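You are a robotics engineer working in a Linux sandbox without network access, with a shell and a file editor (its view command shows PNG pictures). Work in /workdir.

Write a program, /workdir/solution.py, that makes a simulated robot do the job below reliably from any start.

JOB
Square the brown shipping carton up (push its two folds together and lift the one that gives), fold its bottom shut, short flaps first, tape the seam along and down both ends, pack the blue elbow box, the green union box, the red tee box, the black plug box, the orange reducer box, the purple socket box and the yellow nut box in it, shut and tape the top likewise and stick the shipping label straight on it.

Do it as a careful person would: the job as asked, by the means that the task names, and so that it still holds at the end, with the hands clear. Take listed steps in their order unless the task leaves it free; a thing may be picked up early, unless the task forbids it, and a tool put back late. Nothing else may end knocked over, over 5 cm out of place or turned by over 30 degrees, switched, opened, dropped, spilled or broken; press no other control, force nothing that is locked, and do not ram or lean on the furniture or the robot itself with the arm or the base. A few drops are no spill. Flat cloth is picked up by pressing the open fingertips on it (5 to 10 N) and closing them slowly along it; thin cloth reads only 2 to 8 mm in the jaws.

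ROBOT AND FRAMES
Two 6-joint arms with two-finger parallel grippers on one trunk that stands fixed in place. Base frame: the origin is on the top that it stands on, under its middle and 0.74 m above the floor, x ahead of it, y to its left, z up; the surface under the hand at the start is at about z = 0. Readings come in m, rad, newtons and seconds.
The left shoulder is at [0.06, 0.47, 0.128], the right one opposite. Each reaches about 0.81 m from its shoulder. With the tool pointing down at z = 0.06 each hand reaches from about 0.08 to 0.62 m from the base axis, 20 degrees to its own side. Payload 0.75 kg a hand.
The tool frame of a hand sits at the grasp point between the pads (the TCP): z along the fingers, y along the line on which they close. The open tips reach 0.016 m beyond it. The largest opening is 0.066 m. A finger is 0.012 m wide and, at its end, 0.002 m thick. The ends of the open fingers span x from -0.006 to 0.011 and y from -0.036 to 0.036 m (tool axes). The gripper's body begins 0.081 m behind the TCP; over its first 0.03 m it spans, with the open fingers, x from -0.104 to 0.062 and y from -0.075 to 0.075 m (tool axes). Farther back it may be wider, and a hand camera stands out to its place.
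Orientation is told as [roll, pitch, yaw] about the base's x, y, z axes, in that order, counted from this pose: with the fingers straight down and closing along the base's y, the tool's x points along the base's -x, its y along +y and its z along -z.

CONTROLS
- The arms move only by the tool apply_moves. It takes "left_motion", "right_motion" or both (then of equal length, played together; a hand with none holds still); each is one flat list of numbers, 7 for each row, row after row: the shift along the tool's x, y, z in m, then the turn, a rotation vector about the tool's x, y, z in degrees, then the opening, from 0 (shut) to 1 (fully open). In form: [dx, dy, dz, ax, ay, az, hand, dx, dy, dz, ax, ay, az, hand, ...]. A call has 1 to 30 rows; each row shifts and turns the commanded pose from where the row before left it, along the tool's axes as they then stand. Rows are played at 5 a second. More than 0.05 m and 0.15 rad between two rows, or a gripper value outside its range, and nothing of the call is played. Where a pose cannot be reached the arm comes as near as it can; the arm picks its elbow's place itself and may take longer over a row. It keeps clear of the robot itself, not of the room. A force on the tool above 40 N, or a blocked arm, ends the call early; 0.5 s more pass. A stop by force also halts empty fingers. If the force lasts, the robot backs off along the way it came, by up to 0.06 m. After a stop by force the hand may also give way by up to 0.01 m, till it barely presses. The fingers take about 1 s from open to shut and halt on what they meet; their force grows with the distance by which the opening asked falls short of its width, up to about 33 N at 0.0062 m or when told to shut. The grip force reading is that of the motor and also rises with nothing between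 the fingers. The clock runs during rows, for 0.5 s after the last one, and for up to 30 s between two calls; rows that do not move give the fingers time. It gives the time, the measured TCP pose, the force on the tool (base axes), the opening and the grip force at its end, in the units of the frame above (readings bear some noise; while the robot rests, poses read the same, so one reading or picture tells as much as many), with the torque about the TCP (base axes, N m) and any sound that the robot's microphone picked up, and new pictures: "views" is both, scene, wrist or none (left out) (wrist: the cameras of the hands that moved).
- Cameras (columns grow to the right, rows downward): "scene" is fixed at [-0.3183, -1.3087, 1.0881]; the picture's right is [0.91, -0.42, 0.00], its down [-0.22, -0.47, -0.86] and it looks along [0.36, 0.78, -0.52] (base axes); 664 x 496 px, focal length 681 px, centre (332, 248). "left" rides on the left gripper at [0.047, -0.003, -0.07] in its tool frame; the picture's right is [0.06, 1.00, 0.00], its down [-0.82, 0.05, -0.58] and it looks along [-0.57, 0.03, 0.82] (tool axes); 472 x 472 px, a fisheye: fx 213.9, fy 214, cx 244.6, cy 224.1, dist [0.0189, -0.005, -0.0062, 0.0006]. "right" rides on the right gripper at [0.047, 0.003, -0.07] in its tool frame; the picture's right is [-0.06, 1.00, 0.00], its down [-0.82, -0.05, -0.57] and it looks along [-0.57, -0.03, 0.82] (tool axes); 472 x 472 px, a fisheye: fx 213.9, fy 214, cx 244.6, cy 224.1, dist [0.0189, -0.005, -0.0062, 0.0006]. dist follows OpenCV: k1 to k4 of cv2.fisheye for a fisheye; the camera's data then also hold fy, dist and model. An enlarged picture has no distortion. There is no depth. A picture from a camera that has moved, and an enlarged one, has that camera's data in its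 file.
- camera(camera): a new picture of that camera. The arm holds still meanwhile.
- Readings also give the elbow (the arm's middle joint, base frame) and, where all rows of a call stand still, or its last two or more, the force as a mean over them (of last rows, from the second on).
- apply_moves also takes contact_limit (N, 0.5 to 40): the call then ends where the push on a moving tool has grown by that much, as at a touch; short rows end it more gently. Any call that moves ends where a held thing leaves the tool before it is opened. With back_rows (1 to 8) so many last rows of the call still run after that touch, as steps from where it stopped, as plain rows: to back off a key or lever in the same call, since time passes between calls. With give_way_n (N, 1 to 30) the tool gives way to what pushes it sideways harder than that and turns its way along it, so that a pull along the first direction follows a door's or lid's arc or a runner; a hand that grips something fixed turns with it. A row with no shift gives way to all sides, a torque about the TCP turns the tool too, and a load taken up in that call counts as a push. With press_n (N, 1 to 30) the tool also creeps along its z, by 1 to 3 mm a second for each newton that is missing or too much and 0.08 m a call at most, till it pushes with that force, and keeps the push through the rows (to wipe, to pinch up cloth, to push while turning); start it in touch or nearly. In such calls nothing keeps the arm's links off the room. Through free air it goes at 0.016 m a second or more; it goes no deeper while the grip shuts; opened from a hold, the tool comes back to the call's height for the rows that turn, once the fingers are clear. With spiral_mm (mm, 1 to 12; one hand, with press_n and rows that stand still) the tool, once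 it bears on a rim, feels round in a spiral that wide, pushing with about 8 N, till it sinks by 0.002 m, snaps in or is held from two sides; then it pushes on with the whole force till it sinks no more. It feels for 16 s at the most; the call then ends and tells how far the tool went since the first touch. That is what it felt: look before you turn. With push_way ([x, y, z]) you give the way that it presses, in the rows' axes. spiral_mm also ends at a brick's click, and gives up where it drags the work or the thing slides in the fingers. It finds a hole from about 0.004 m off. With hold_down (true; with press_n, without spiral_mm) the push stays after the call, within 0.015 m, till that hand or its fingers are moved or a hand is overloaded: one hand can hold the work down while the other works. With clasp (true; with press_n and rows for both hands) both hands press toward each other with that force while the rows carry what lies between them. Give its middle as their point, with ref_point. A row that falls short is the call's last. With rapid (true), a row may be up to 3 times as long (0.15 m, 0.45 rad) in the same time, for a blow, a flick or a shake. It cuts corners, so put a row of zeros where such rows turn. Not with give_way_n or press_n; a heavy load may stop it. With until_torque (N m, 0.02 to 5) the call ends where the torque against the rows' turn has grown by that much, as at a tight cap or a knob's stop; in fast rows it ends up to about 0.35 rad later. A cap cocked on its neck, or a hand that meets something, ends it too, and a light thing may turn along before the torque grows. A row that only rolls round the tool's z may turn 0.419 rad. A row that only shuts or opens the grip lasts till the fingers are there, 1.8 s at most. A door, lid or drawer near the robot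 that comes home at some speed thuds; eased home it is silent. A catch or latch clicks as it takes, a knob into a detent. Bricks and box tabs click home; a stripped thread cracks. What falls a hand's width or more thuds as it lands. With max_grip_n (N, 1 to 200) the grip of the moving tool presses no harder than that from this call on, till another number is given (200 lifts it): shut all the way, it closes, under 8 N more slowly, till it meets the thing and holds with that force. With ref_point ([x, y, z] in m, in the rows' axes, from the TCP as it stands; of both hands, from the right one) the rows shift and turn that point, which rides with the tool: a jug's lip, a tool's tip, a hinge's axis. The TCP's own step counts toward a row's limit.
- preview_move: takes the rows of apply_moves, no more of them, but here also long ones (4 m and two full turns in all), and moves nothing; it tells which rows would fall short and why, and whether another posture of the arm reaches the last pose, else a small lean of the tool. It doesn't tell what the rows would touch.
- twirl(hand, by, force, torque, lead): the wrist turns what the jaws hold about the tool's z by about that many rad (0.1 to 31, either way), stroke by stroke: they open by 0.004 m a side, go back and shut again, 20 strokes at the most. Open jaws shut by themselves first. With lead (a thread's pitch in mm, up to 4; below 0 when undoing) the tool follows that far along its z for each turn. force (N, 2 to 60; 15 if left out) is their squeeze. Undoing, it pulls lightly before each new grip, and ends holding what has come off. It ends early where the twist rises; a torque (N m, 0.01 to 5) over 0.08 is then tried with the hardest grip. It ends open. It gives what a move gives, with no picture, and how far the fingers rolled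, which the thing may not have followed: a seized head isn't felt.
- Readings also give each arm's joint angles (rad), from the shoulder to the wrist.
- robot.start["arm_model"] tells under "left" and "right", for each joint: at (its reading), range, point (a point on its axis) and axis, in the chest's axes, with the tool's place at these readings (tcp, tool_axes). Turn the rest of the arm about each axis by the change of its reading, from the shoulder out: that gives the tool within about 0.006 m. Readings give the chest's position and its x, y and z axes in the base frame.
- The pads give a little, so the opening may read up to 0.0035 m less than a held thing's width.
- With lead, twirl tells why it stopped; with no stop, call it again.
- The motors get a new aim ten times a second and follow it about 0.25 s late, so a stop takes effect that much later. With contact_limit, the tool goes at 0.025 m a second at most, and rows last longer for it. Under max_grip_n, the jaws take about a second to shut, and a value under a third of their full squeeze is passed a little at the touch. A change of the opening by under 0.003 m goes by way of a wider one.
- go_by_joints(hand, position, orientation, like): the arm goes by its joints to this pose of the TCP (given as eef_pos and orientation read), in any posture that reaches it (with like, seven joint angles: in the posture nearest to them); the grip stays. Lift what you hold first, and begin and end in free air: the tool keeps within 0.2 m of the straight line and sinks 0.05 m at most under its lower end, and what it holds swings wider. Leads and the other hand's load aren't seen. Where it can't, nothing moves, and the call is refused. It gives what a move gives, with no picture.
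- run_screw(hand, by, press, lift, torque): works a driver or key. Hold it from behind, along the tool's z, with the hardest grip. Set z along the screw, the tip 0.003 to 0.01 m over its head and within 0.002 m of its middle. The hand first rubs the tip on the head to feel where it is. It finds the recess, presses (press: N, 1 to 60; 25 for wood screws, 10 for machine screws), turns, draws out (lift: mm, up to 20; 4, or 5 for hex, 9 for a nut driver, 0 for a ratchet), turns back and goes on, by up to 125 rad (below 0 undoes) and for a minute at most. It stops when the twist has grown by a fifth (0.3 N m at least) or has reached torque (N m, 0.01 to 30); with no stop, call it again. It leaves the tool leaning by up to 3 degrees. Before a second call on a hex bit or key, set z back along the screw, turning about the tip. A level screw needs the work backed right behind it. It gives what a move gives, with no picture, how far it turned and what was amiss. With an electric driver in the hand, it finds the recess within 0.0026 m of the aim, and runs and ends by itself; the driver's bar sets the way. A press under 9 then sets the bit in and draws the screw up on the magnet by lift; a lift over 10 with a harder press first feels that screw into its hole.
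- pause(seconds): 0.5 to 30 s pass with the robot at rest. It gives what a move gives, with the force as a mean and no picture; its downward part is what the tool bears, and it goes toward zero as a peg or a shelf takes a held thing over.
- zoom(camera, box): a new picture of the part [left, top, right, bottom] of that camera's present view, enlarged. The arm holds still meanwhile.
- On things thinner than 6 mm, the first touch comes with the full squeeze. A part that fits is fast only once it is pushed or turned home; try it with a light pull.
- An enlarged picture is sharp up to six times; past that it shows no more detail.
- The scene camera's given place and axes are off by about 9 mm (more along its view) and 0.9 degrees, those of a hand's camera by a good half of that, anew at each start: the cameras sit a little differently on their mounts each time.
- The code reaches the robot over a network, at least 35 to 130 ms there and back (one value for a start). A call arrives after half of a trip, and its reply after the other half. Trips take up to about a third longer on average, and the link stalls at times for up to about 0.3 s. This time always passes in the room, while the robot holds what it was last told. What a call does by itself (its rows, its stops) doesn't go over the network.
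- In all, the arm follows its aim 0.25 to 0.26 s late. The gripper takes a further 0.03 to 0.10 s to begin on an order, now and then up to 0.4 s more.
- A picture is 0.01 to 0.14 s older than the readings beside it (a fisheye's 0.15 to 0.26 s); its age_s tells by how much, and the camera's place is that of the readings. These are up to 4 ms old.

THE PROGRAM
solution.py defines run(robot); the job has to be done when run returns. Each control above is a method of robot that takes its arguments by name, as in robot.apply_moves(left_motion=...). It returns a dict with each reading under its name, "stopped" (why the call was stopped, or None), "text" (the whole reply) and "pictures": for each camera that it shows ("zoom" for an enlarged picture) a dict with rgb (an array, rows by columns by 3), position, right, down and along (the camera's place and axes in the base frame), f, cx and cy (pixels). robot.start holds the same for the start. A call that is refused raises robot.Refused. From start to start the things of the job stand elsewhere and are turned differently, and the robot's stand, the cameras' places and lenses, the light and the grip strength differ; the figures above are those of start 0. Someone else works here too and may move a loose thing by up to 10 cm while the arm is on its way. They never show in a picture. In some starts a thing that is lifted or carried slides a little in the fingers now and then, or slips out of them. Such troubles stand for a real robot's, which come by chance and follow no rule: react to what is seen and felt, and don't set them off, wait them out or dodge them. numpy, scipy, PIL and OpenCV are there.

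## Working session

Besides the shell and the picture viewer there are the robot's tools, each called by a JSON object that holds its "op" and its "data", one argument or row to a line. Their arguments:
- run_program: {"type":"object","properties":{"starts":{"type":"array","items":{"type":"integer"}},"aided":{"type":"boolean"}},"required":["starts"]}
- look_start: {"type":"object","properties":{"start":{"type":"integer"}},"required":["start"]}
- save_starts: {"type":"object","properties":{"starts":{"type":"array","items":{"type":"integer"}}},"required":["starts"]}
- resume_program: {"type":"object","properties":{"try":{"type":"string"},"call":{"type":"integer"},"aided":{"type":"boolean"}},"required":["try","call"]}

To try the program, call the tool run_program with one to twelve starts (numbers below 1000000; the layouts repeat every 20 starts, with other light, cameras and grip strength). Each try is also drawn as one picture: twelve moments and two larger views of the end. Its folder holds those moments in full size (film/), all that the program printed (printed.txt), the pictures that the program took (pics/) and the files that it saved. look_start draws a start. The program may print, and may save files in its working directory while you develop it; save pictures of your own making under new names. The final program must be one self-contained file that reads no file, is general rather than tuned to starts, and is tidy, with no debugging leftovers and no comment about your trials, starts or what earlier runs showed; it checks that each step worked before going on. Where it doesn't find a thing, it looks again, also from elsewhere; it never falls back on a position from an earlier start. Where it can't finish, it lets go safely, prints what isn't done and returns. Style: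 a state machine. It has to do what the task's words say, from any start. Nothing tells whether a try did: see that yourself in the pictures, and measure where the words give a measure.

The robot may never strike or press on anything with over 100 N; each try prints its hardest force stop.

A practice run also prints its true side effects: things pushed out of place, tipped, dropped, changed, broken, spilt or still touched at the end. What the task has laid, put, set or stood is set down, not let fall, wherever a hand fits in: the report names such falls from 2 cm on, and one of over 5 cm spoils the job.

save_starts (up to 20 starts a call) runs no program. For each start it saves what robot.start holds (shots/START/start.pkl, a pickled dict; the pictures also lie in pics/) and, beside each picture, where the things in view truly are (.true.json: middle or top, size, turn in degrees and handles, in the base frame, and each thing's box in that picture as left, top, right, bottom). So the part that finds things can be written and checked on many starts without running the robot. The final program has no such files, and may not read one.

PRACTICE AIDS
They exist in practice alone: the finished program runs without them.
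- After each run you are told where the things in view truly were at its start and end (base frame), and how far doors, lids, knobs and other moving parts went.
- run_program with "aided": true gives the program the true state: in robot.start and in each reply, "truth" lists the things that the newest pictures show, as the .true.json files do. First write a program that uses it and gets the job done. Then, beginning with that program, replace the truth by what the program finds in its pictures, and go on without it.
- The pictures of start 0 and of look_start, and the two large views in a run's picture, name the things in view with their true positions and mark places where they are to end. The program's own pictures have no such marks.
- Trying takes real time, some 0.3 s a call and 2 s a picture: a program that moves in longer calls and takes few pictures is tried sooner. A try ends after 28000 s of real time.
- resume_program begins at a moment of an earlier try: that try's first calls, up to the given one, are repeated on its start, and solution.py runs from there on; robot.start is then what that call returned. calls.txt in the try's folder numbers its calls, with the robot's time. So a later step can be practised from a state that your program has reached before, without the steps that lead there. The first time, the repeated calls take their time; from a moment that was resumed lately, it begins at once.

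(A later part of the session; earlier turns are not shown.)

```bash
cd /workdir; cat src/g_eyes.py src/h_handwork.py
```

```text
# ---------------------------------------------------------------- finding and following the things

UNMOVED = np.array([0.0003, 0.0003, 0, 0.2 * DEG, 0, 0])
JUST_FOUND = np.array([0.007, 0.007, 0.0004, 7 * DEG, 0.002, 0.002])
IN_PADS = np.array([0.005, 0.0007, 0.005, 0.6 * DEG, 0.6 * DEG, 4 * DEG])
FOLDED_FLAT, FLAT_LEVEL = 2 * DEG, 0.0066
BOX_STANCES = ((BOX_SIZE[2] / 2, 0, 0), (BOX_SIZE[1] / 2, 90 * DEG, 0), (BOX_SIZE[0] / 2, 0, 89.5 * DEG))


def lying_carton(middle, yaw, skew):
    """The state of the carton on its front wall, with the flaps straight."""
    level = CARD + WIDTH / 2 * np.sin(skew)
    return np.r_[middle[:2], level, yaw, 90 * DEG, 0, skew, np.zeros(8)]


def framed_prints(view, height):
    """Middle and direction of the white patches in a black frame that, at this height, are the size of a box's print."""
    found, white = [], view.rgb.min(axis=2)
    for level in (0.45, 0.7):
        _, patches, stats, _ = cv2.connectedComponentsWithStats((white > level).astype(np.uint8), connectivity=4)
        for k in np.flatnonzero((stats[:, cv2.CC_STAT_AREA] > 50) & (stats[:, cv2.CC_STAT_AREA] < 20000)):
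            patch = (patches == k).astype(np.uint8)
            rays = view.rays(cv2.convexHull(cv2.findNonZero(patch))[:, 0])
            if rays[:, 2].max() < -0.3 and view.p[2] > height:
                corners = view.p + rays * (height - view.p[2]) / rays[:, 2:]
                middle, size, angle = cv2.minAreaRect(corners[:, :2].astype(np.float32))
                surround = view.rgb[cv2.dilate(patch, np.ones((5, 5), np.uint8)) > patch]
                if (0.038 < max(size) < 0.066 and 0.015 < min(size) < 0.032 and np.ptp(surround, axis=1).mean() < 0.14
                        and all(norm(middle - other) > 0.006 for other, _ in found)):
                    found.append((np.array(middle), (angle + 90 * (size[0] < size[1])) * DEG))
    return found


class Eyes:
    """Takes pictures and keeps the estimate in step with them."""

    def __init__(self, robot, arms):
        self.robot, self.arms, self.belief = robot, arms, arms.belief
        self.white, self.whole = {}, {}
        self.tumbled, self.unsure, self.doubts = set(), set(), []
        self.stowed, self.floors, self.sealed = [], (0,), False

    def view(self, camera, picture):
        if camera != "scene" and picture.get("model") == "fisheye":
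            self.arms.settle(camera, picture)
        balls = np.vstack([self.arms.balls(h)[:ARM_BALLS - 1 if h == camera else LOAD.start] for h in HANDS])
        view = View(picture, camera, self.belief, balls, self.white.get(camera))
        self.white[camera] = view.white
        self.whole.setdefault(camera, view)
        return view

    def look(self, camera):
        return self.view(camera, self.robot.camera(camera=camera)["pictures"][camera])

    def close_up(self, point, radius, camera="scene"):
        """An enlarged picture of a ball of space."""
        whole = self.whole[camera]
        whole.place()
        half = np.minimum(whole.focal[0] * radius / norm(point - whole.p), whole.size[1] / 2) * whole.size / whole.size[1]
        centre = np.clip(whole.pixels(np.asarray(point, float)), half, whole.size - half)
        box = np.round(np.r_[centre - half, centre + half]).astype(int).tolist()
        return self.view(camera, self.robot.zoom(camera=camera, box=box)["pictures"]["zoom"])

    def study(self, views, fingers=False, guesses=()):
        """Refine the whole estimate. What is not where it should be is searched for in the same pictures."""
        belief = self.belief
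        names = [n for n in belief.things() if n in THINGS or fingers and n.split()[0] in [v.camera for v in views]]
        for name in names:
            if name in THINGS and name != "leaflet":
                belief.loosen(name, UNMOVED)
        before = belief.snapshot()
        match = fit_edges(views, names)
        lost = [n for n in names if match.denies(n) or n == "carton" and (guesses or match.flaws(n))
                or n == "gun" and {0, 1} & set(match.flaws(n))]
        lost = [n for n in lost if n in THINGS and n not in self.stowed]
        maybe_reversed = match.doubts("black") and "black" not in (*lost, *self.stowed, *belief.holder)
        if lost or maybe_reversed:
            belief.restore(before)
            if maybe_reversed:
                self.seek("black", views)
            for name in lost:
                if not (self.seek_carton(views, guesses) if name == "carton" else self.seek(name, views)):
                    names.remove(name)
                    self.unsure.add(name)
            match = fit_edges(views, names) if names else Match()
        self.unsure -= {name for name in names if match.confirms(name)}
        if match.confirms("carton"):
            self.doubts = []
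        return match

    def trial(self, name, state, spread, views, alone=False):
        """How well a thing's outline can be fitted from one starting state; the estimate stays as it is."""
        belief = self.belief
        with belief.supposing():
            if alone:
                belief.cov[:] = 0
            belief.set(name, state, spread)
            match = fit_edges(views, [name], rounds=3)
            fitted = belief[name].copy()
        for view in views:
            view.place()
        seen, matched = match.tally(name)
        unmistakable = name != "black" or match.confirms(name, 1, least=7) or matched > 0.8 * (match.name == name).sum() > 15
        return Trial(matched - 0.8 * (seen - matched), match.confirms(name) and unmistakable, fitted)

    def over_carton(self, point):
        p, R = self.belief.pose("carton")
        return (np.abs((point - p) @ R)[:2] < (LENGTH / 2, WIDTH / 2)).all()

    def guesses(self, name, colours):
        """States in which a thing would explain a patch of its colour."""
        if name in BOXES:
            stances = BOX_STANCES if name in self.tumbled else BOX_STANCES[:1]
            return [[(*p[:2], floor + z, yaw, roll, pitch) for z, roll, pitch in stances for yaw in np.arange(4) * np.pi / 4]
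                    for floor in self.floors for p, area in colours.patches(name, floor + 0.022)
                    if 0.0005 < area < 0.007 and self.may_lie(name, p) and (floor == 0 or self.over_carton(p))]
        if name == "carton":
            return [[lying_carton(p, yaw * DEG, FOLDED_FLAT) for yaw in (-120, -90, -60)]
                    for p, area in colours.patches("card", FLAT_LEVEL) if area > 0.008]
        if name == "feeder":
            return [[(*p[:2], FEEDER_SIZE[2] / 2, yaw * DEG, 0, 0) for yaw in (-130, -90, -50)]
                    for p, area in colours.patches("slate", 0.04) if 0.002 < area < 0.03]
        if name == "gun":
            turns = itertools.product(range(0, 360, 40), (0, 180)) if name in self.tumbled else [(-35, 0), (0, 0), (35, 0)]
            states = [np.array([0, 0, GUN_WIDTH / 2, yaw * DEG, roll * DEG, 0]) for yaw, roll in turns]
            return [[state + np.r_[(p - attitude(state) @ ROLL) * FLAT, 0, 0, 0] for state in states]
                    for p, area in colours.patches("tape", 0.035) if 0.002 < area < 0.016]
        if name == "leaflet":
            return [[(x, y, 0, 0, 0, 30 * DEG) for x in (0.46, 0.54)] for y in (-0.03, 0.04, 0.11)]
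        return []

    def by_print(self, view):
        """States in which the black box would explain a white patch; it has no colour to be found by."""
        states = []
        for top in np.add(self.floors, BOX_SIZE[2]):
            for middle, yaw in framed_prints(view, top):
                states += [np.r_[np.r_[middle, top] - turn(2, a) @ PRINT_AT, a, 0, 0] for a in (yaw, yaw + np.pi)]
        if "black" in self.belief:
            states += [self.belief["black"] + a * np.eye(6)[3] for a in (0, np.pi)]
        return [state for state in states if self.may_lie("black", state[:3])]

    def may_lie(self, name, p):
        """A box lies on the bench, in the carton or on a box in it, and not where another one is."""
        others = [p - self.belief.pose(n)[0] for n in BOXES if n != name and n in self.belief and n not in self.unsure]
        borne = p[2] < 0.05 or self.over_carton(p) and any(norm(away[:2]) < 0.04 for away in others)
        return borne and p[1] > -0.2 and all(norm(away) > 0.03 for away in others)

    def seek(self, name, views):
        """Search each picture for a thing that rests on the bench. Tells whether it was found."""
        belief = self.belief
        if name in belief.holder:
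            return self.seek_held(name, views)
        if name not in THINGS:
            return False
        reach = {"carton": 0.09, "feeder": 0.05, "leaflet": 0.045}.get(name, 0.02)
        swing = (8 if name == "leaflet" else 22) * DEG
        spread = np.r_[JUST_FOUND, 0.002, np.full(8, 0.004)] if name == "carton" else JUST_FOUND
        anywhere = name not in belief or name in self.unsure or name in self.tumbled
        trials = []
        for view in views:
            colours = ColourMap(view, name)
            groups = [group for group in self.guesses(name, colours) if anywhere or norm(group[0][:2] - belief[name][:2]) < 0.18]
            found = [best_by_colour([colours], group, reach, swing) for group in groups[:8]]
            turns = range(0, 360 if name == "black" else 180 if name in BOXES else 1, 45)
            starts = [state + turned * DEG * np.eye(len(state))[3]
                      for state, support, _ in sorted(found, key=lambda f: -f[1] * f[2])[:2]
                      if support > (0.1 if name == "leaflet" else 0.35) for turned in turns]
            if name == "black":
                starts += [state for state in self.by_print(view) if anywhere or norm(state[:2] - belief[name][:2]) < 0.18]
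            trials += [(self.trial(name, state, spread, [view], alone=True), view) for state in starts]
        trials = [(trial, view) for trial, view in trials if trial.good]
        if trials:
            best, view = max(trials, key=lambda pair: pair[0].score)
            belief.set(name, best.state, spread)
            belief.tie(name, view.p, view.twists())
        return bool(trials)

    def seek_held(self, name, views):
        """A held thing can pivot about the line between the pads, and slide across it."""
        p, R = self.belief[name][:3].copy(), attitude(self.belief[name])
        starts = [as_state(pivot @ p, pivot @ R) for pivot in turn(1, np.arange(-56, 41, 8) * DEG)]
        best = max((self.trial(name, state, IN_PADS, views) for state in starts), key=lambda t: t.score)
        if best.good:
            self.belief.set(name, best.state, IN_PADS)
        return best.good

    def seek_carton(self, views, guesses):
        """Search round the carton's expected state and some others, then for the flaps that do not fit."""
        belief = self.belief
        spread = np.maximum(belief.spread("carton"), np.r_[0.008, 0.008, 0, 4 * DEG, np.zeros(11)])
        starts = [belief["carton"].copy(), *guesses, *self.doubts]
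        trials = [self.trial("carton", state, spread, views) for state in starts]
        if not max(trials, key=lambda t: t.score).good:
            maps = [ColourMap(view, "carton") for view in views]
            moved = [best_by_colour(maps, [state], 0.09, 25 * DEG)[0] for state in starts]
            trials += [self.trial("carton", state, spread, views) for state in moved]
        best = max(trials, key=lambda t: t.score)
        before = belief.snapshot()
        belief.set("carton", best.state, spread)
        if belief["carton"][SKEW] > 45 * DEG and abs(belief["carton"][4]) < 20 * DEG and not self.sealed:
            for flap in (FRONT, BACK, RIGHT, LEFT):
                self.seek_flap(views, flap)
            best = self.trial("carton", belief["carton"].copy(), belief.spread("carton"), views)
        if not best.good:
            belief.restore(before)
        return best.good

    def seek_flap(self, views, flap):
        """Try an upper flap at every angle, and take the best if it is clearly better than the expected one."""
        state = self.belief["carton"]

        def support(angle):
            state[UPPER + flap], total = angle, 0.0
            for view in views:
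                outline = Outline(view, ["carton"], only=4 + flap)
                if len(outline.point):
                    offsets, strength, hidden = outline.search(8)
                    near = np.abs(offsets) < 1 + 0.003 * view.focal[0] / outline.dist[:, None]
                    met = ((strength > 0.15) & near).any(axis=1)
                    total += met.sum() - 0.7 * (~met & ~hidden & ~outline.alike).sum()
            return total

        expected = state[UPPER + flap]
        angles = np.r_[expected, np.arange(-70, 96, 5) * DEG]
        scores = np.array([support(angle) for angle in angles])
        state[UPPER + flap] = expected
        if scores.max() > max(scores[0], 0) + 8:
            self.belief.set("carton", [angles[scores.argmax()]], [4 * DEG], first=UPPER + flap)


Trial = collections.namedtuple("Trial", "score good state")


# ---------------------------------------------------------------- what all the skills share

BENCH_MIDDLE = np.array([0.3, 0.0, 0.0])


def vantage(target, azimuth, pitch, distance, roll=0.0, opening=FULL_OPENING):
    """The pose from which a hand's camera sees a point just clear of the fingers."""
    sight = heading(azimuth, pitch)
    R = rot(sight * roll * DEG) @ frame(sight, heading(azimuth + 90)) @ turn(1, 15 * DEG)
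    return Pose(target - distance * sight - R @ CAMERA_AT["left"], R, opening)


def rolled(R, flip):
    return R @ HALF_ROLL if flip else R


class Script:
    """Named stages of poses for one or both hands."""

    def __init__(self, arms, stages, variants):
        self.arms, self.stages, self.variants = arms, stages, variants

    def run(self, *names, step=0.012, slack=None, must=True):
        """Play stages; slack is how far a hand may be held back at the end of each before it counts as jammed."""
        for name in names:
            paths = {h: stages[name] for h, stages in self.stages.items() if stages.get(name)}
            self.arms.follow(step=step, must=must, **paths)
            for h in paths:
                if slack and norm(self.arms.held_back(h)) > slack:
                    self.arms.learn_from_jam(h)
                    raise Trouble(f"the {h} hand jammed at '{name}'")


class Handwork:
    def __init__(self, robot):
        self.robot, self.belief = robot, Belief()
        self.arms = Arms(robot, self.belief)
        self.eyes = Eyes(robot, self.arms)

    def open_to(self, openings):
        changed = {h: opening for h, opening in openings.items()
                   if abs(opening - self.arms.opening[h]) > 0.001 and not self.belief.held_by(h)}
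        if changed:
            self.arms.grip(**changed)

    def go(self, choices):
        """Travel to the first poses of the choices. An idle arm that is in the way steps aside."""
        self.open_to({h: choice.option[1][0].opening for h, choice in choices.items()})
        pace = 0.6 if "gun" in self.belief.holder or "label" in self.belief.holder else 1.0
        goals = {h: choice.start for h, choice in choices.items()}
        for h, choice in choices.items():
            if OTHER[h] not in choices:
                room = Room(self.arms, h)
                if ball_gaps(room.balls(choice.postures, choice.openings), room.other).min() < 0.05:
                    self.rest(OTHER[h])
        try:
            self.arms.travel(pace, **goals)
        except NoPath:
            self.rest(*HANDS)
            self.arms.travel(pace, **goals)

    def rest(self, *hands):
        """Bring hands out of the way, each over its own side of the bench."""
        for h in hands:
            spots = [(0.01 * k, [Pose(np.array([x, y * SIDE[h], z]), turn(1, -lean * DEG) @ FINGERS_DOWN, self.arms.opening[h])])
                     for k, (z, x, y, lean) in enumerate(itertools.product((0.24, 0.3), (0.36, 0.3), (0.42, 0.36), (20, 45)))]
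            choice = self.arms.choose({h: spots}, other=False)[h]
            self.arms.travel(0.6 if self.belief.held_by(h) else 1.0, **{h: choice.start})

    def face(self, target, hands, attempt=0, distance=0.3, pitch=45):
        """Turn hand cameras on a point, from another side at each attempt."""
        options = {}
        for h in hands:
            bearing = azimuth_of(target - SHOULDER[h]) + (0, 30, -30, 55)[attempt % 4] * SIDE[h]
            options[h] = [(abs(aside) / 200 + abs(steeper) / 150 + abs(share - 1),
                           [vantage(target, bearing + aside, min(88, pitch + steeper), share * distance)])
                          for aside in (0, -25, 25, -55, 55) for steeper in (0, 15, -15, 35) for share in (1, 0.8, 1.2)]
        self.go(self.arms.choose(options, other=False))

    def glance(self, name, hands, guesses=()):
        """Look at a thing from where the hands are, and with the scene camera."""
        radius = 0.24 if name in ("carton", "gun") else 0.14
        views = [self.eyes.look(h) for h in hands] + [self.eyes.close_up(self.belief.pose(name)[0], radius)]
        return self.eyes.study(views, guesses=guesses)

    def inspect(self, name, hands=HANDS, guesses=(), pitch=45):
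        """Step back and look a thing over; if it does not show, look from elsewhere."""
        for attempt in range(4):
            target = self.belief.pose(name)[0]
            self.face(target + 0.3 * target[2] * Z, hands, attempt, pitch=pitch)
            match = self.glance(name, hands, guesses)
            if match.confirms(name):
                return match
            self.eyes.tumbled.add(name)
            if name != "carton" and attempt and self.search(name):
                return self.glance(name, hands)
        raise Trouble(f"the {name} is not to be seen")

    def search(self, name):
        """Look the whole bench over for a thing."""
        spots = [np.array([x, y, 0.0]) for y in (0.38, 0.15, -0.2, -0.42) for x in (0.08, 0.25, 0.48)]
        usual = self.belief.pose(name)[0] if name in self.belief else np.array([0.3, 0.35 if name in BOXES else -0.3, 0])
        if self.seen(name, "scene"):
            return True
        for spot in sorted(spots, key=lambda spot: norm(spot - usual)):
            hand = "left" if spot[1] > 0 else "right"
            hand = OTHER[hand] if self.belief.held_by(hand) else hand
            try:
                self.face(spot, [hand], pitch=60)
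            except Trouble:
                continue
            if self.seen(name, hand):
                return True
        return False

    def seen(self, name, camera):
        views = [self.eyes.look(camera)]
        return self.eyes.seek(name, views) and self.eyes.study(views).confirms(name)

    def options(self, maker, variants):
        """Options for Arms.choose from a maker of stages; the two hands' stages are padded to equal length."""
        made = {h: [(cost, maker(h, *variant), variant) for cost, *variant in variants[h]] for h in variants}
        samples = [made[h][0][1] for h in made]
        lengths = {name: max(len(stages.get(name, ())) for stages in samples) for name in max(samples, key=len)}

        def flatten(stages):
            poses = []
            for name, length in lengths.items():
                poses += stages.get(name, [])
                poses += poses[-1:] * (length - len(stages.get(name, ())))
            return poses

        return {h: [(cost, flatten(stages), variant) for cost, stages, variant in made[h]] for h in made}

    def score(self, maker, variants, ignore=(), touch=()):
        """How well the best of the variants suits the arms; -1 if none does."""
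        try:
            return min(choice.score for choice in self.arms.choose(self.options(maker, variants), ignore, touch, False).values())
        except Trouble:
            return -1

    def easiest(self, maker, alternatives, ignore=(), touch=()):
        return max(alternatives, key=lambda variants: self.score(maker, variants, ignore, touch))

    def script(self, maker, variants):
        return Script(self.arms, {h: maker(h, *variant) for h, variant in variants.items()}, variants)

    def prepare(self, name, maker, variants, ignore=(), touch=None):
        """Choose how the hands work on a thing, go to the first poses, and aim anew after a last look.

        The maker gives a hand's stages for a variant; variants lists (cost, *variant) for each hand.
        """
        for _ in range(4):
            choices = self.arms.choose(self.options(maker, variants), ignore, touch or [name], other=False)
            self.go(choices)
            self.glance(name, list(variants))
            if name in self.eyes.unsure:
                self.inspect(name, list(variants))
                continue
            script = self.script(maker, {h: choice.option[2] for h, choice in choices.items()})
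            if all(steps_between(choice.option[1][0], script.stages[h]["hover"][0], 0.02, 8 * DEG) == 1
                   for h, choice in choices.items()):
                return script
        raise Trouble(f"the {name} does not stay in one place")

    def withdraw(self, hand, distance=0.07):
        """Draw a hand back from whatever it is at, by the first way that the arm can go."""
        pose = self.arms.pose(hand)
        back = -pose.R[:, 2]
        ways = (Z, back + 0.7 * Z) if self.belief.held_by(hand) else (back + 0.7 * Z, Z, back)
        for share, way in itertools.product((1, 0.5), ways):
            try:
                return self.arms.follow(must=False, **{hand: [Pose(pose.p + share * distance * unit(way))]})
            except Trouble:
                continue
        return False

    def bear_down(self, hands, depth, least=0.012):
        """Lower fingertips that are near a surface until their aim lies this deep in it."""
        for _ in range(4):
            lacking = {h: depth - self.arms.held_back(h)[2] for h in hands}
            if max(abs(value) for value in lacking.values()) < 0.0013:
                return
            self.arms.follow(step=0.004, **{h: [Pose(self.arms.pose(h).p - np.clip(value, -least, least) * Z)]
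                                            for h, value in lacking.items()})
```

```bash
cd /workdir; cat src/j_boxes.py src/o_packing.py src/y_job.py
```

```text
# ---------------------------------------------------------------- carrying the small boxes

IN_HAND = np.array([0.003, 0.002, 0.003, 3 * DEG, 3 * DEG, 3 * DEG])
SET_DOWN = np.array([0.003, 0.003, 0.0005, 4 * DEG, 0.002, 0.002])
OFF_CENTRE, FINGER_ROOM, LEANS = 0.008, 0.092, (0, 20, -20, 38, -38)


def plot(centre, yaw, length, width):
    """A rectangle of the bench, as a tall placed solid."""
    return cuboid(length, width, 1.0, ""), turn(2, yaw), np.asarray(centre[:3]) * FLAT


def rim(length, width, z, count=14):
    """Points round a level rectangle."""
    corners = np.array(rectangle(-length / 2, length / 2, -width / 2, width / 2, z))
    return np.vstack([np.linspace(a, b, count, endpoint=False) for a, b in zip(corners, np.roll(corners, -1, axis=0))])


def gaps_to(points, solids):
    """Distance of each point from the nearest of the placed solids' bounding boxes (negative inside)."""
    least = np.inf
    for solid, R, p in solids:
        least = np.minimum(least, distance_outside(np.abs((np.atleast_2d(points) - p) @ R) - solid.half))
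    return least


def stance(R):
    """For a box with axes R: which axis is upright, which is the shorter level one, and the axes set exactly level."""
    upright = int(np.abs(R[2]).argmax())
    up = R[:, upright] * np.sign(R[2, upright])
    tilt = cross(up, Z)
    return upright, 1 if upright == 2 else 2, rot(unit(tilt) * np.arcsin(norm(tilt))) @ R


class Carrying(Surveying):
    def holding(self, name, p, R, opening=0.0):
        """The pose of the hand that brings the thing it holds to a place."""
        state = self.belief[name]
        tool_R = R @ attitude(state).T
        return Pose(p - tool_R @ state[:3], tool_R, opening)

    def box_grip(self, name, side, lean, opening):
        p, R = self.belief.pose(name)
        upright, narrow, level = stance(R)
        down = frame(-Z, side * level[:, narrow])
        tool_R = down @ turn(1, lean * DEG)
        point = p + (BOX_SIZE[upright] / 2 - 0.002 - abs(lean) * 0.0002) * Z - OFF_CENTRE * down[:, 0]
        return {"hover": [Pose(point - 0.06 * tool_R[:, 2], tool_R, opening)],
                "down": [Pose(point - 0.03 * tool_R[:, 2], tool_R, opening), Pose(point, tool_R, opening)],
                "lift": [Pose(point + 0.06 * Z, tool_R, 0.0)]}

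    def box_grips(self, leans):
        return [(abs(lean) / 40 + 30 * (FULL_OPENING - opening), side, lean, opening)
                for side in (1, -1) for lean in leans for opening in (FULL_OPENING, 0.056)]

    def can_grip(self, name, leans=(0,), least=0.004):
        options = self.options(lambda _, *variant: self.box_grip(name, *variant), {"left": self.box_grips(leans)})
        return bool(self.arms.rate("left", options["left"], Room(self.arms, "left", touch=[name], other=False), 1, least))

    def box_dragging(self, hand, name, shift, flip, azimuth, pitch):
        p, R = self.belief.pose(name)
        tool_R = rolled(frame(heading(azimuth, pitch), heading(azimuth + 90)), flip)
        top = p + BOX_SIZE[stance(R)[0]] / 2 * Z - 0.006 * unit(shift)

        def at(share, z):
            return tip_pose(top + share * shift + z * Z, tool_R, 0.018)

        return {"hover": [at(0, 0.045)], "down": [at(0, 0.015), at(0, 0.002)], "drag": [at(1, 0.002)], "leave": [at(1, 0.05)]}

    def drag_box(self, name):
        """Draw a box that cannot be gripped where it lies out into the open, with the fingertips on its top."""
        arms, belief = self.arms, self.belief
        p = belief.pose(name)[0]
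        solids = belief.solids([n for n in belief.things() if n in THINGS and n != name]) + FIXTURES
        shifts = []
        for length, azimuth in itertools.product((0.05, 0.08, 0.11, 0.15), range(0, 360, 20)):
            shift = length * heading(azimuth)
            gaps, reach = gaps_to(p + np.linspace(0, 1, 6)[:, None] * shift, solids), norm((p + shift - SHOULDER["left"]) * FLAT)
            if gaps.min() > min(gaps[0], 0.04) - 0.002:
                shifts.append((length + 4 * max(0, abs(reach - 0.37) - 0.14) + 8 * max(0, 0.06 - gaps[-1]), shift))
        variants = [(2 * cost + abs(pitch - 60) / 150, name, shift, flip, azimuth, pitch)
                    for cost, shift in sorted(shifts, key=lambda s: s[0])[:3]
                    for flip in (0, 1) for azimuth in range(0, 360, 30) for pitch in (70, 55, 42)]
        if not variants:
            raise Trouble(f"the {name} box is hemmed in")
        script = self.prepare(name, self.box_dragging, {"left": variants})
        script.run("down")
        self.bear_down(["left"], 0.003)
        shift = script.variants["left"][1]
        belief.loosen(name, [0.01, 0.01, 0, 15 * DEG])
        belief[name][:3] += shift
        arms.follow(step=0.008, left=[Pose(arms.pose("left").p + shift)])
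        script.run("leave", step=0.02)
        self.eyes.tumbled.add(name)
        self.inspect(name, ["left"], pitch=70)

    def take_box_aside(self, name, needed):
        """Move a box to where it is out of the way and can be gripped from straight above."""
        if name not in self.belief.holder:
            if not self.can_grip(name, LEANS):
                return self.drag_box(name)
            self.pick_box(name, LEANS)
        self.park_box(name, needed)

    def pick_box(self, name, leans=(0,), hand="left"):
        arms, belief = self.arms, self.belief
        if name in self.eyes.unsure:
            self.inspect(name, [hand])
        script = self.prepare(name, lambda _, *variant: self.box_grip(name, *variant), {hand: self.box_grips(leans)})
        size = BOX_SIZE[stance(belief.pose(name)[1])[1]]
        script.run("down", step=0.015, slack=0.007)
        arms.grip(**{hand: 0.0})
        if not size - 0.007 < arms.width(hand) < size + 0.003:
            arms.grip(**{hand: FULL_OPENING})
            self.eyes.unsure.add(name)
            self.eyes.tumbled.add(name)
            raise Trouble(f"the {name} box was missed")
        arms.hold(name, hand, IN_HAND)
        script.run("lift", step=0.02)
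        self.check_held(name)

    def check_held(self, name):
        """See how a thing sits in the fingers now."""
        self.belief.loosen(name, IN_HAND * [1, 0.2, 1, 0.3, 0.3, 3])
        self.eyes.study([self.eyes.look(self.belief.holder[name])])

    def box_placing(self, name, spot, R):
        """Stages that set the held box down with its middle over a spot, turned as R."""
        hand = self.belief.holder[name]
        place = self.holding(name, spot + (BOX_SIZE[stance(R)[0]] / 2 + 0.002) * Z, R)
        opened = min(FULL_OPENING, self.arms.width(hand) + 0.013)
        return {"hover": [Pose(place.p + 0.085 * Z, place.R, 0.0)],
                "down": [Pose(place.p + 0.02 * Z, place.R, 0.0), place],
                "open": [Pose(place.p, place.R, opened)] * 2,
                "leave": [Pose(place.p + 0.085 * Z, place.R, opened)]}

    def free_spots(self, name, needed):
        """Places (x, y, azimuth) for a box, off the needed plots and with room for the fingers; snug ones come first."""
        belief = self.belief
        places = np.array(list(itertools.product(np.arange(0.04, 0.58, 0.015), np.arange(0.1, 0.545, 0.015), range(0, 180, 30))))
        reach = np.linalg.norm(places[:, :2] - SHOULDER["left"][:2], axis=1)
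        places, reach = (values[(reach > 0.2) & (reach < 0.52)] for values in (places, reach))
        others = [n for n in belief.things() if n in THINGS and n != name]
        solids = belief.solids(others) + FIXTURES
        for other in set(others) & set(BOXES):
            p, R = belief.pose(other)
            needed = needed + [plot(p, azimuth_of(R[:, stance(R)[1]]) * DEG, FINGER_ROOM, 0.03)]

        def room(points, solids):
            spread = points @ turn(2, places[:, 2] * DEG).transpose(0, 2, 1) + (places * FLAT)[:, None]
            return gaps_to(spread.reshape(-1, 3), solids).reshape(len(places), -1).min(axis=1)

        gap = np.minimum(room(rim(*BOX_SIZE[:2], 0.02, 3), solids + needed), room(rim(0.03, FINGER_ROOM, 0.02, 3), solids))
        moved = np.linalg.norm(places[:, :2] - belief.pose(name)[0][:2], axis=1)
        cost = 0.2 * moved + 2 * np.abs(gap - 0.012) + 2 * np.maximum(np.abs(reach - 0.35) - 0.1, 0)
        return [places[i] for i in np.argsort(cost) if gap[i] > 0.007]

    def park_box(self, name, needed):
        """Set the held box down on the bench, where it is out of the way and easy to take up again."""
        hand = self.belief.holder[name]
        _, narrow, level = stance(self.belief.pose(name)[1])
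        level = turn(2, (90 - azimuth_of(level[:, narrow])) * DEG) @ level

        def maker(_, place, turned):
            return self.box_placing(name, place * FLAT, turn(2, (place[2] + turned) * DEG) @ level)

        def easy_to_take(place):
            with self.belief.supposing():
                self.belief.let_go(name, SET_DOWN)
                self.belief[name][:] = as_state(place * FLAT + BOX_SIZE[stance(level)[0]] / 2 * Z, turn(2, place[2] * DEG) @ level)
                return self.can_grip(name, least=0.008)

        places = self.free_spots(name, needed)[:400]
        for first in range(0, len(places), 10):
            variants = {hand: [(0.01 * k, place, turned) for k, place in enumerate(filter(easy_to_take, places[first:first + 10]))
                               for turned in (0, 180)]}
            if not variants[hand] or self.score(maker, variants) == -1:
                continue
            choices = self.arms.choose(self.options(maker, variants), other=False)
            self.go(choices)
            self.check_held(name)
            script = self.script(maker, {hand: choices[hand].option[2]})
            script.run("down", step=0.015)
            self.set_free(name)
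            script.run("open", "leave", step=0.025)
            self.eyes.study([self.eyes.look(hand)])
            return
        raise Trouble(f"there is no room for the {name} box")

    def set_free(self, name, floor=0.0):
        """The held box will now rest level on the floor under it."""
        self.belief.let_go(name, SET_DOWN)
        p, R = self.belief.pose(name)
        upright, _, level = stance(R)
        self.belief.set(name, as_state(p * FLAT + (floor + BOX_SIZE[upright] / 2) * Z, level @ turn(1, 1e-3)), SET_DOWN)

    def lay_down(self, name, hand):
        """Lower a held thing onto whatever is under it, and let go."""
        pose, balls = self.arms.pose(hand), self.arms.balls(hand)[LOAD]
        solids = self.belief.solids([n for n in self.belief.things() if n in THINGS and n not in self.belief.holder])
        drop = min(min(ball[2], cast(ball[:3], -Z[None], solids)[0][0]) - ball[3] for ball in balls)
        self.arms.follow(step=0.01, must=False, **{hand: [Pose(pose.p - max(0, drop) * Z)]})
        self.belief.let_go(name, JUST_FOUND)
        self.arms.grip(**{hand: FULL_OPENING})
        self.withdraw(hand)

    def box_gap(self, name, plots):
        p, R = self.belief.pose(name)
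        return gaps_to(p + MODELS[name].solids[0].corners @ R.T, plots).min()

    def clear_boxes(self, needed):
        """Carry away every box that lies on the needed plots."""
        for _ in range(2 * len(BOXES)):
            name = self.belief.held_by("left")
            if name is None:
                loose = [n for n in BOXES if n not in self.packed]
                in_the_way = [n for n in loose if self.box_gap(n, needed) < 0.002]
                if not in_the_way:
                    return
                name = max(in_the_way, key=lambda n: self.belief[n][1])
            self.take_box_aside(name, needed)
        raise Trouble("the bench does not get clear")


# ---------------------------------------------------------------- packing

SLOTS = [(s, w) for w in (-0.033, 0.033) for s in (0.028, -0.028)]


class Packing(Turning):
    def in_carton(self, name):
        return name not in self.belief.holder and name not in self.eyes.unsure and self.eyes.over_carton(self.belief.pose(name)[0])

    def level_at(self, s, w):
        """The height of what lies in the carton under a box that is set down here."""
        site = self.site("left")
        points = site.point(s, w, 0) * FLAT + rim(0.03, 0.046, 1.0, 3) @ site.R.T
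        solids = self.belief.solids(self.packed)
        return max([CARTON_FLOOR] + [1 - cast(point, -Z[None], solids)[0][0] for point in points if solids])

    def packing(self, hand, name, slot, lean, righted):
        """Boxes go in across the seam, with the hand's camera over the nearer long wall."""
        site, (s, w) = self.site("left"), slot
        down = frame(-Z, np.sign(w) * site.R[:, 0])
        held = down @ attitude(self.belief[name])
        _, narrow, level = stance(held)
        level = turn(2, wrap(azimuth_of(site.R[:, 0]) - azimuth_of(level[:, narrow]), 180) * DEG) @ level
        spot = site.point(s, w, 0) * FLAT
        outward = cross(unit((spot - SHOULDER[hand]) * FLAT), Z) * DEG
        R = rot(lean * outward) @ rot(righted * rotvec(level @ held.T)) @ held
        place = self.holding(name, spot + (self.level_at(s, w) + np.abs(R[2]) @ BOX_SIZE / 2 + 0.003) * Z, R)
        opened = min(FULL_OPENING, self.arms.width(hand) + 0.012)
        hover = Pose(site.middle * FLAT + 0.235 * Z, rot((22 + lean / 2) * outward) @ place.R, 0.0)
        above = Pose(place.p * FLAT + 0.145 * Z, rot((4 + lean / 2) * outward) @ place.R, 0.0)
        return {"hover": [hover], "above": [above, Pose(place.p + 0.03 * Z, place.R, 0.0)], "down": [place],
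                "open": [place._replace(opening=opened)] * 2,
                "leave": [above._replace(opening=opened), hover._replace(opening=opened)]}

    def pack_box(self, name):
        belief = self.belief
        if name not in belief.holder:
            if name in self.eyes.unsure:
                return self.inspect(name, ["left"])
            if not self.can_grip(name):
                return self.take_box_aside(name, self.carton_plots())
            self.pick_box(name)
        levels = [self.level_at(*slot) for slot in SLOTS]
        variants = [(20 * (level - min(levels)) + 0.02 * k + lean / 30 + 0.5 * (1 - righted), name, slot, lean, righted)
                    for k, (slot, level) in enumerate(zip(SLOTS, levels)) if level < min(levels) + 0.02
                    for lean in (0, 5, 10, 15) for righted in (1, 0.5, 0)]
        belief.loosen(name, IN_HAND * [1, 0.2, 1, 0.3, 0.3, 3])
        script = self.prepare("carton", self.packing, {"left": variants}, touch=["carton", *self.packed])
        floor = self.level_at(*script.variants["left"][1])
        script.run("above", step=0.02, slack=0.012)
        script.run("down", step=0.012)
        self.set_free(name, floor)
        script.run("open", "leave", step=0.025)
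        if not self.eyes.study([self.eyes.look("left")]).confirms(name):
            self.inspect(name, ["left"], pitch=80)

    def carton_plots(self):
        state = self.belief["carton"]
        return [plot(state, state[3], LENGTH + 0.14, WIDTH + 0.24)]


# ---------------------------------------------------------------- the job

class Job(Labelling):
    """A state machine: each state does one step, checks it, and names the next state."""

    TRIES = 5
    ROUNDS = collections.defaultdict(lambda: 8, fold=16, recover=60)

    def __init__(self, robot):
        super().__init__(robot)
        self.state = self.resumed = "survey"
        self.failures, self.rounds = collections.Counter(), collections.Counter()
        self.side, self.taped, self.dropped = "bottom", set(), set()
        self.packed, self.goal_place = self.eyes.stowed, WORK_PLACE
        self.gun_home = self.gun_left_at = None
        self.cramped = False
        self.open_steps = ["square the carton", "fold the bottom", "tape the bottom", "pack the boxes",
                           "fold the top", "tape the top", "stick the label on straight and flat"]

    def tick_off(self, step):
        if step in self.open_steps:
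            self.open_steps.remove(step)

    def do_survey(self):
        self.survey()
        return "make_room"

    def do_make_room(self):
        self.goal_place = self.choose_place(("fold", "tape"), False)
        self.make_room()
        return "square"

    def do_square(self):
        if self.belief["carton"][SKEW] < SQUARE_ENOUGH * DEG:
            self.square()
        return "stand_up"

    def do_stand_up(self):
        if abs(self.belief["carton"][4]) > 10 * DEG:
            self.suit_lying_carton()
            self.stand_up()
        self.tick_off("square the carton")
        return "fold"

    def do_fold(self):
        if self.folded():
            self.tick_off(f"fold the {self.side}")
            self.suit_carton_to("tape")
            return "take_gun"
        self.suit_carton_to("fold", "tape")
        self.fold_next()
        return "fold"

    def do_take_gun(self):
        self.pick_gun()
        return "return_gun" if self.side in self.taped else "tape"

    def do_tape(self):
        if "gun" not in self.belief.holder:
            return "take_gun"
        self.tape()
        self.taped.add(self.side)
        return "return_gun"

    def do_return_gun(self):
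        if "gun" not in self.belief.holder:
            return "take_gun"
        self.put_gun_back()
        return "check_tape" if self.side in self.taped else "fold"

    def do_check_tape(self):
        if self.tape_holds():
            self.tick_off(f"tape the {self.side}")
        elif self.failures[self.task()] < 2:
            self.taped.discard(self.side)
            self.eyes.sealed = False
            raise Trouble("the tape has gaps", then="fold")
        return "turn_over" if self.side == "bottom" else "take_label"

    def do_turn_over(self):
        if not self.upright():
            self.goal_place = self.choose_place(("fold", "tape"), True, (1, -1))
            self.carry_carton(self.goal_place, (1, -1))
            return "turn_over"
        self.side, self.eyes.sealed = "top", False
        self.eyes.floors = (0, CARTON_FLOOR, CARTON_FLOOR + BOX_SIZE[2])
        return "splay"

    def do_splay(self):
        self.suit_carton_to("fold", "tape")
        self.bend_long(-85, SPLAYED, hold=10)
        if self.folds()[0].max() > -30:
            raise Trouble("the long flaps do not stay open")
        self.rest("right")
        return "pack"

    def do_pack(self):
        name = next((name for name in BOXES if name not in self.packed), None)
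        if name is None:
            self.tick_off("pack the boxes")
            self.belief.absent.update(BOXES)
            return "fold"
        if not self.in_carton(name):
            self.pack_box(name)
        if self.in_carton(name):
            self.packed.append(name)
        return "pack"

    def do_take_label(self):
        self.pick_label()
        return "stick_label"

    def do_stick_label(self):
        if "label" in self.belief.holder:
            self.stick_label()
        return "smooth_label"

    def do_smooth_label(self):
        if "label" in self.eyes.unsure:
            self.inspect("label")
        self.smooth_label()
        askew, lifted = self.label_faults()
        if lifted > 0.005 and self.rounds[self.task()] < 3:
            return "smooth_label"
        if askew < 8 and lifted < 0.008:
            self.tick_off("stick the label on straight and flat")
        return "finish"

    def do_finish(self):
        self.rest(*HANDS)
        return "done"

    def do_recover(self):
        """Get the hands clear after trouble, and doubt what they may have pushed."""
        if "carton" in self.belief:
            self.belief.loosen("carton", carton_noise(0.005, 3))
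            self.eyes.unsure.add("carton")
        for h in HANDS:
            if not self.belief.held_by(h) and self.arms.width(h) > self.arms.opening[h] + 0.0015:
                self.arms.grip(**{h: min(FULL_OPENING, self.arms.width(h) + 0.015)})
        for h in HANDS:
            if Room(self.arms, h).gaps(self.arms.posture(h))[0] < 0.02:
                self.withdraw(h)
        return self.resumed

    def do_give_up(self):
        """Lay down what the hands hold, and take them away."""
        for hand in HANDS:
            with contextlib.suppress(Trouble, self.robot.Refused):
                if self.belief.held_by(hand) == "gun":
                    self.put_gun_back()
                elif self.belief.held_by(hand) in BOXES:
                    self.park_box(self.belief.held_by(hand), self.carton_plots())
            with contextlib.suppress(Trouble, self.robot.Refused):
                if self.belief.held_by(hand):
                    self.lay_down(self.belief.held_by(hand), hand)
        for hand in HANDS:
            with contextlib.suppress(Trouble, self.robot.Refused):
                self.rest(hand)
        return "done"

    def task(self):
        return self.state, self.side, len(self.packed)

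    def lose(self, name):
        """A thing has fallen; it may lie anywhere, any way up."""
        self.belief.let_go(name, JUST_FOUND)
        self.belief[name][2] = min(self.belief[name][2], 0.03)
        self.dropped.add(name)
        self.eyes.unsure.add(name)
        self.eyes.tumbled.add(name)

    def after(self, trouble):
        """The state that follows trouble."""
        print(f"{self.state}: {trouble}")
        if isinstance(trouble, Slipped):
            self.lose(trouble.name)
        if self.state == "recover":
            return self.resumed
        self.cramped = isinstance(trouble, NoWay) and self.state in ("fold", "splay", "tape")
        self.failures[self.task()] += 1
        if self.failures[self.task()] >= self.TRIES:
            self.resumed = "give_up"
        elif self.state == "tape" and "gun" in self.belief.holder:
            self.resumed = "return_gun"
        else:
            self.resumed = getattr(trouble, "then", None) or self.state
        return "recover"

    def step(self):
        self.rounds[self.task()] += 1
        if self.rounds[self.task()] > self.ROUNDS[self.state]:
            self.state = "give_up"
        try:
            if "carton" in self.eyes.unsure and self.state not in ("survey", "recover", "return_gun", "give_up"):
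                self.inspect("carton", [h for h in HANDS if not self.belief.held_by(h)], self.eyes.doubts)
            self.state = getattr(self, "do_" + self.state)()
        except (Trouble, self.robot.Refused) as trouble:
            self.state = self.after(trouble)

    def run(self):
        while self.state != "done":
            self.step()
        print("Not done: " + ", ".join(self.open_steps) if self.open_steps else "The carton is packed, sealed and labelled.")


def run(robot):
    Job(robot).run()
```

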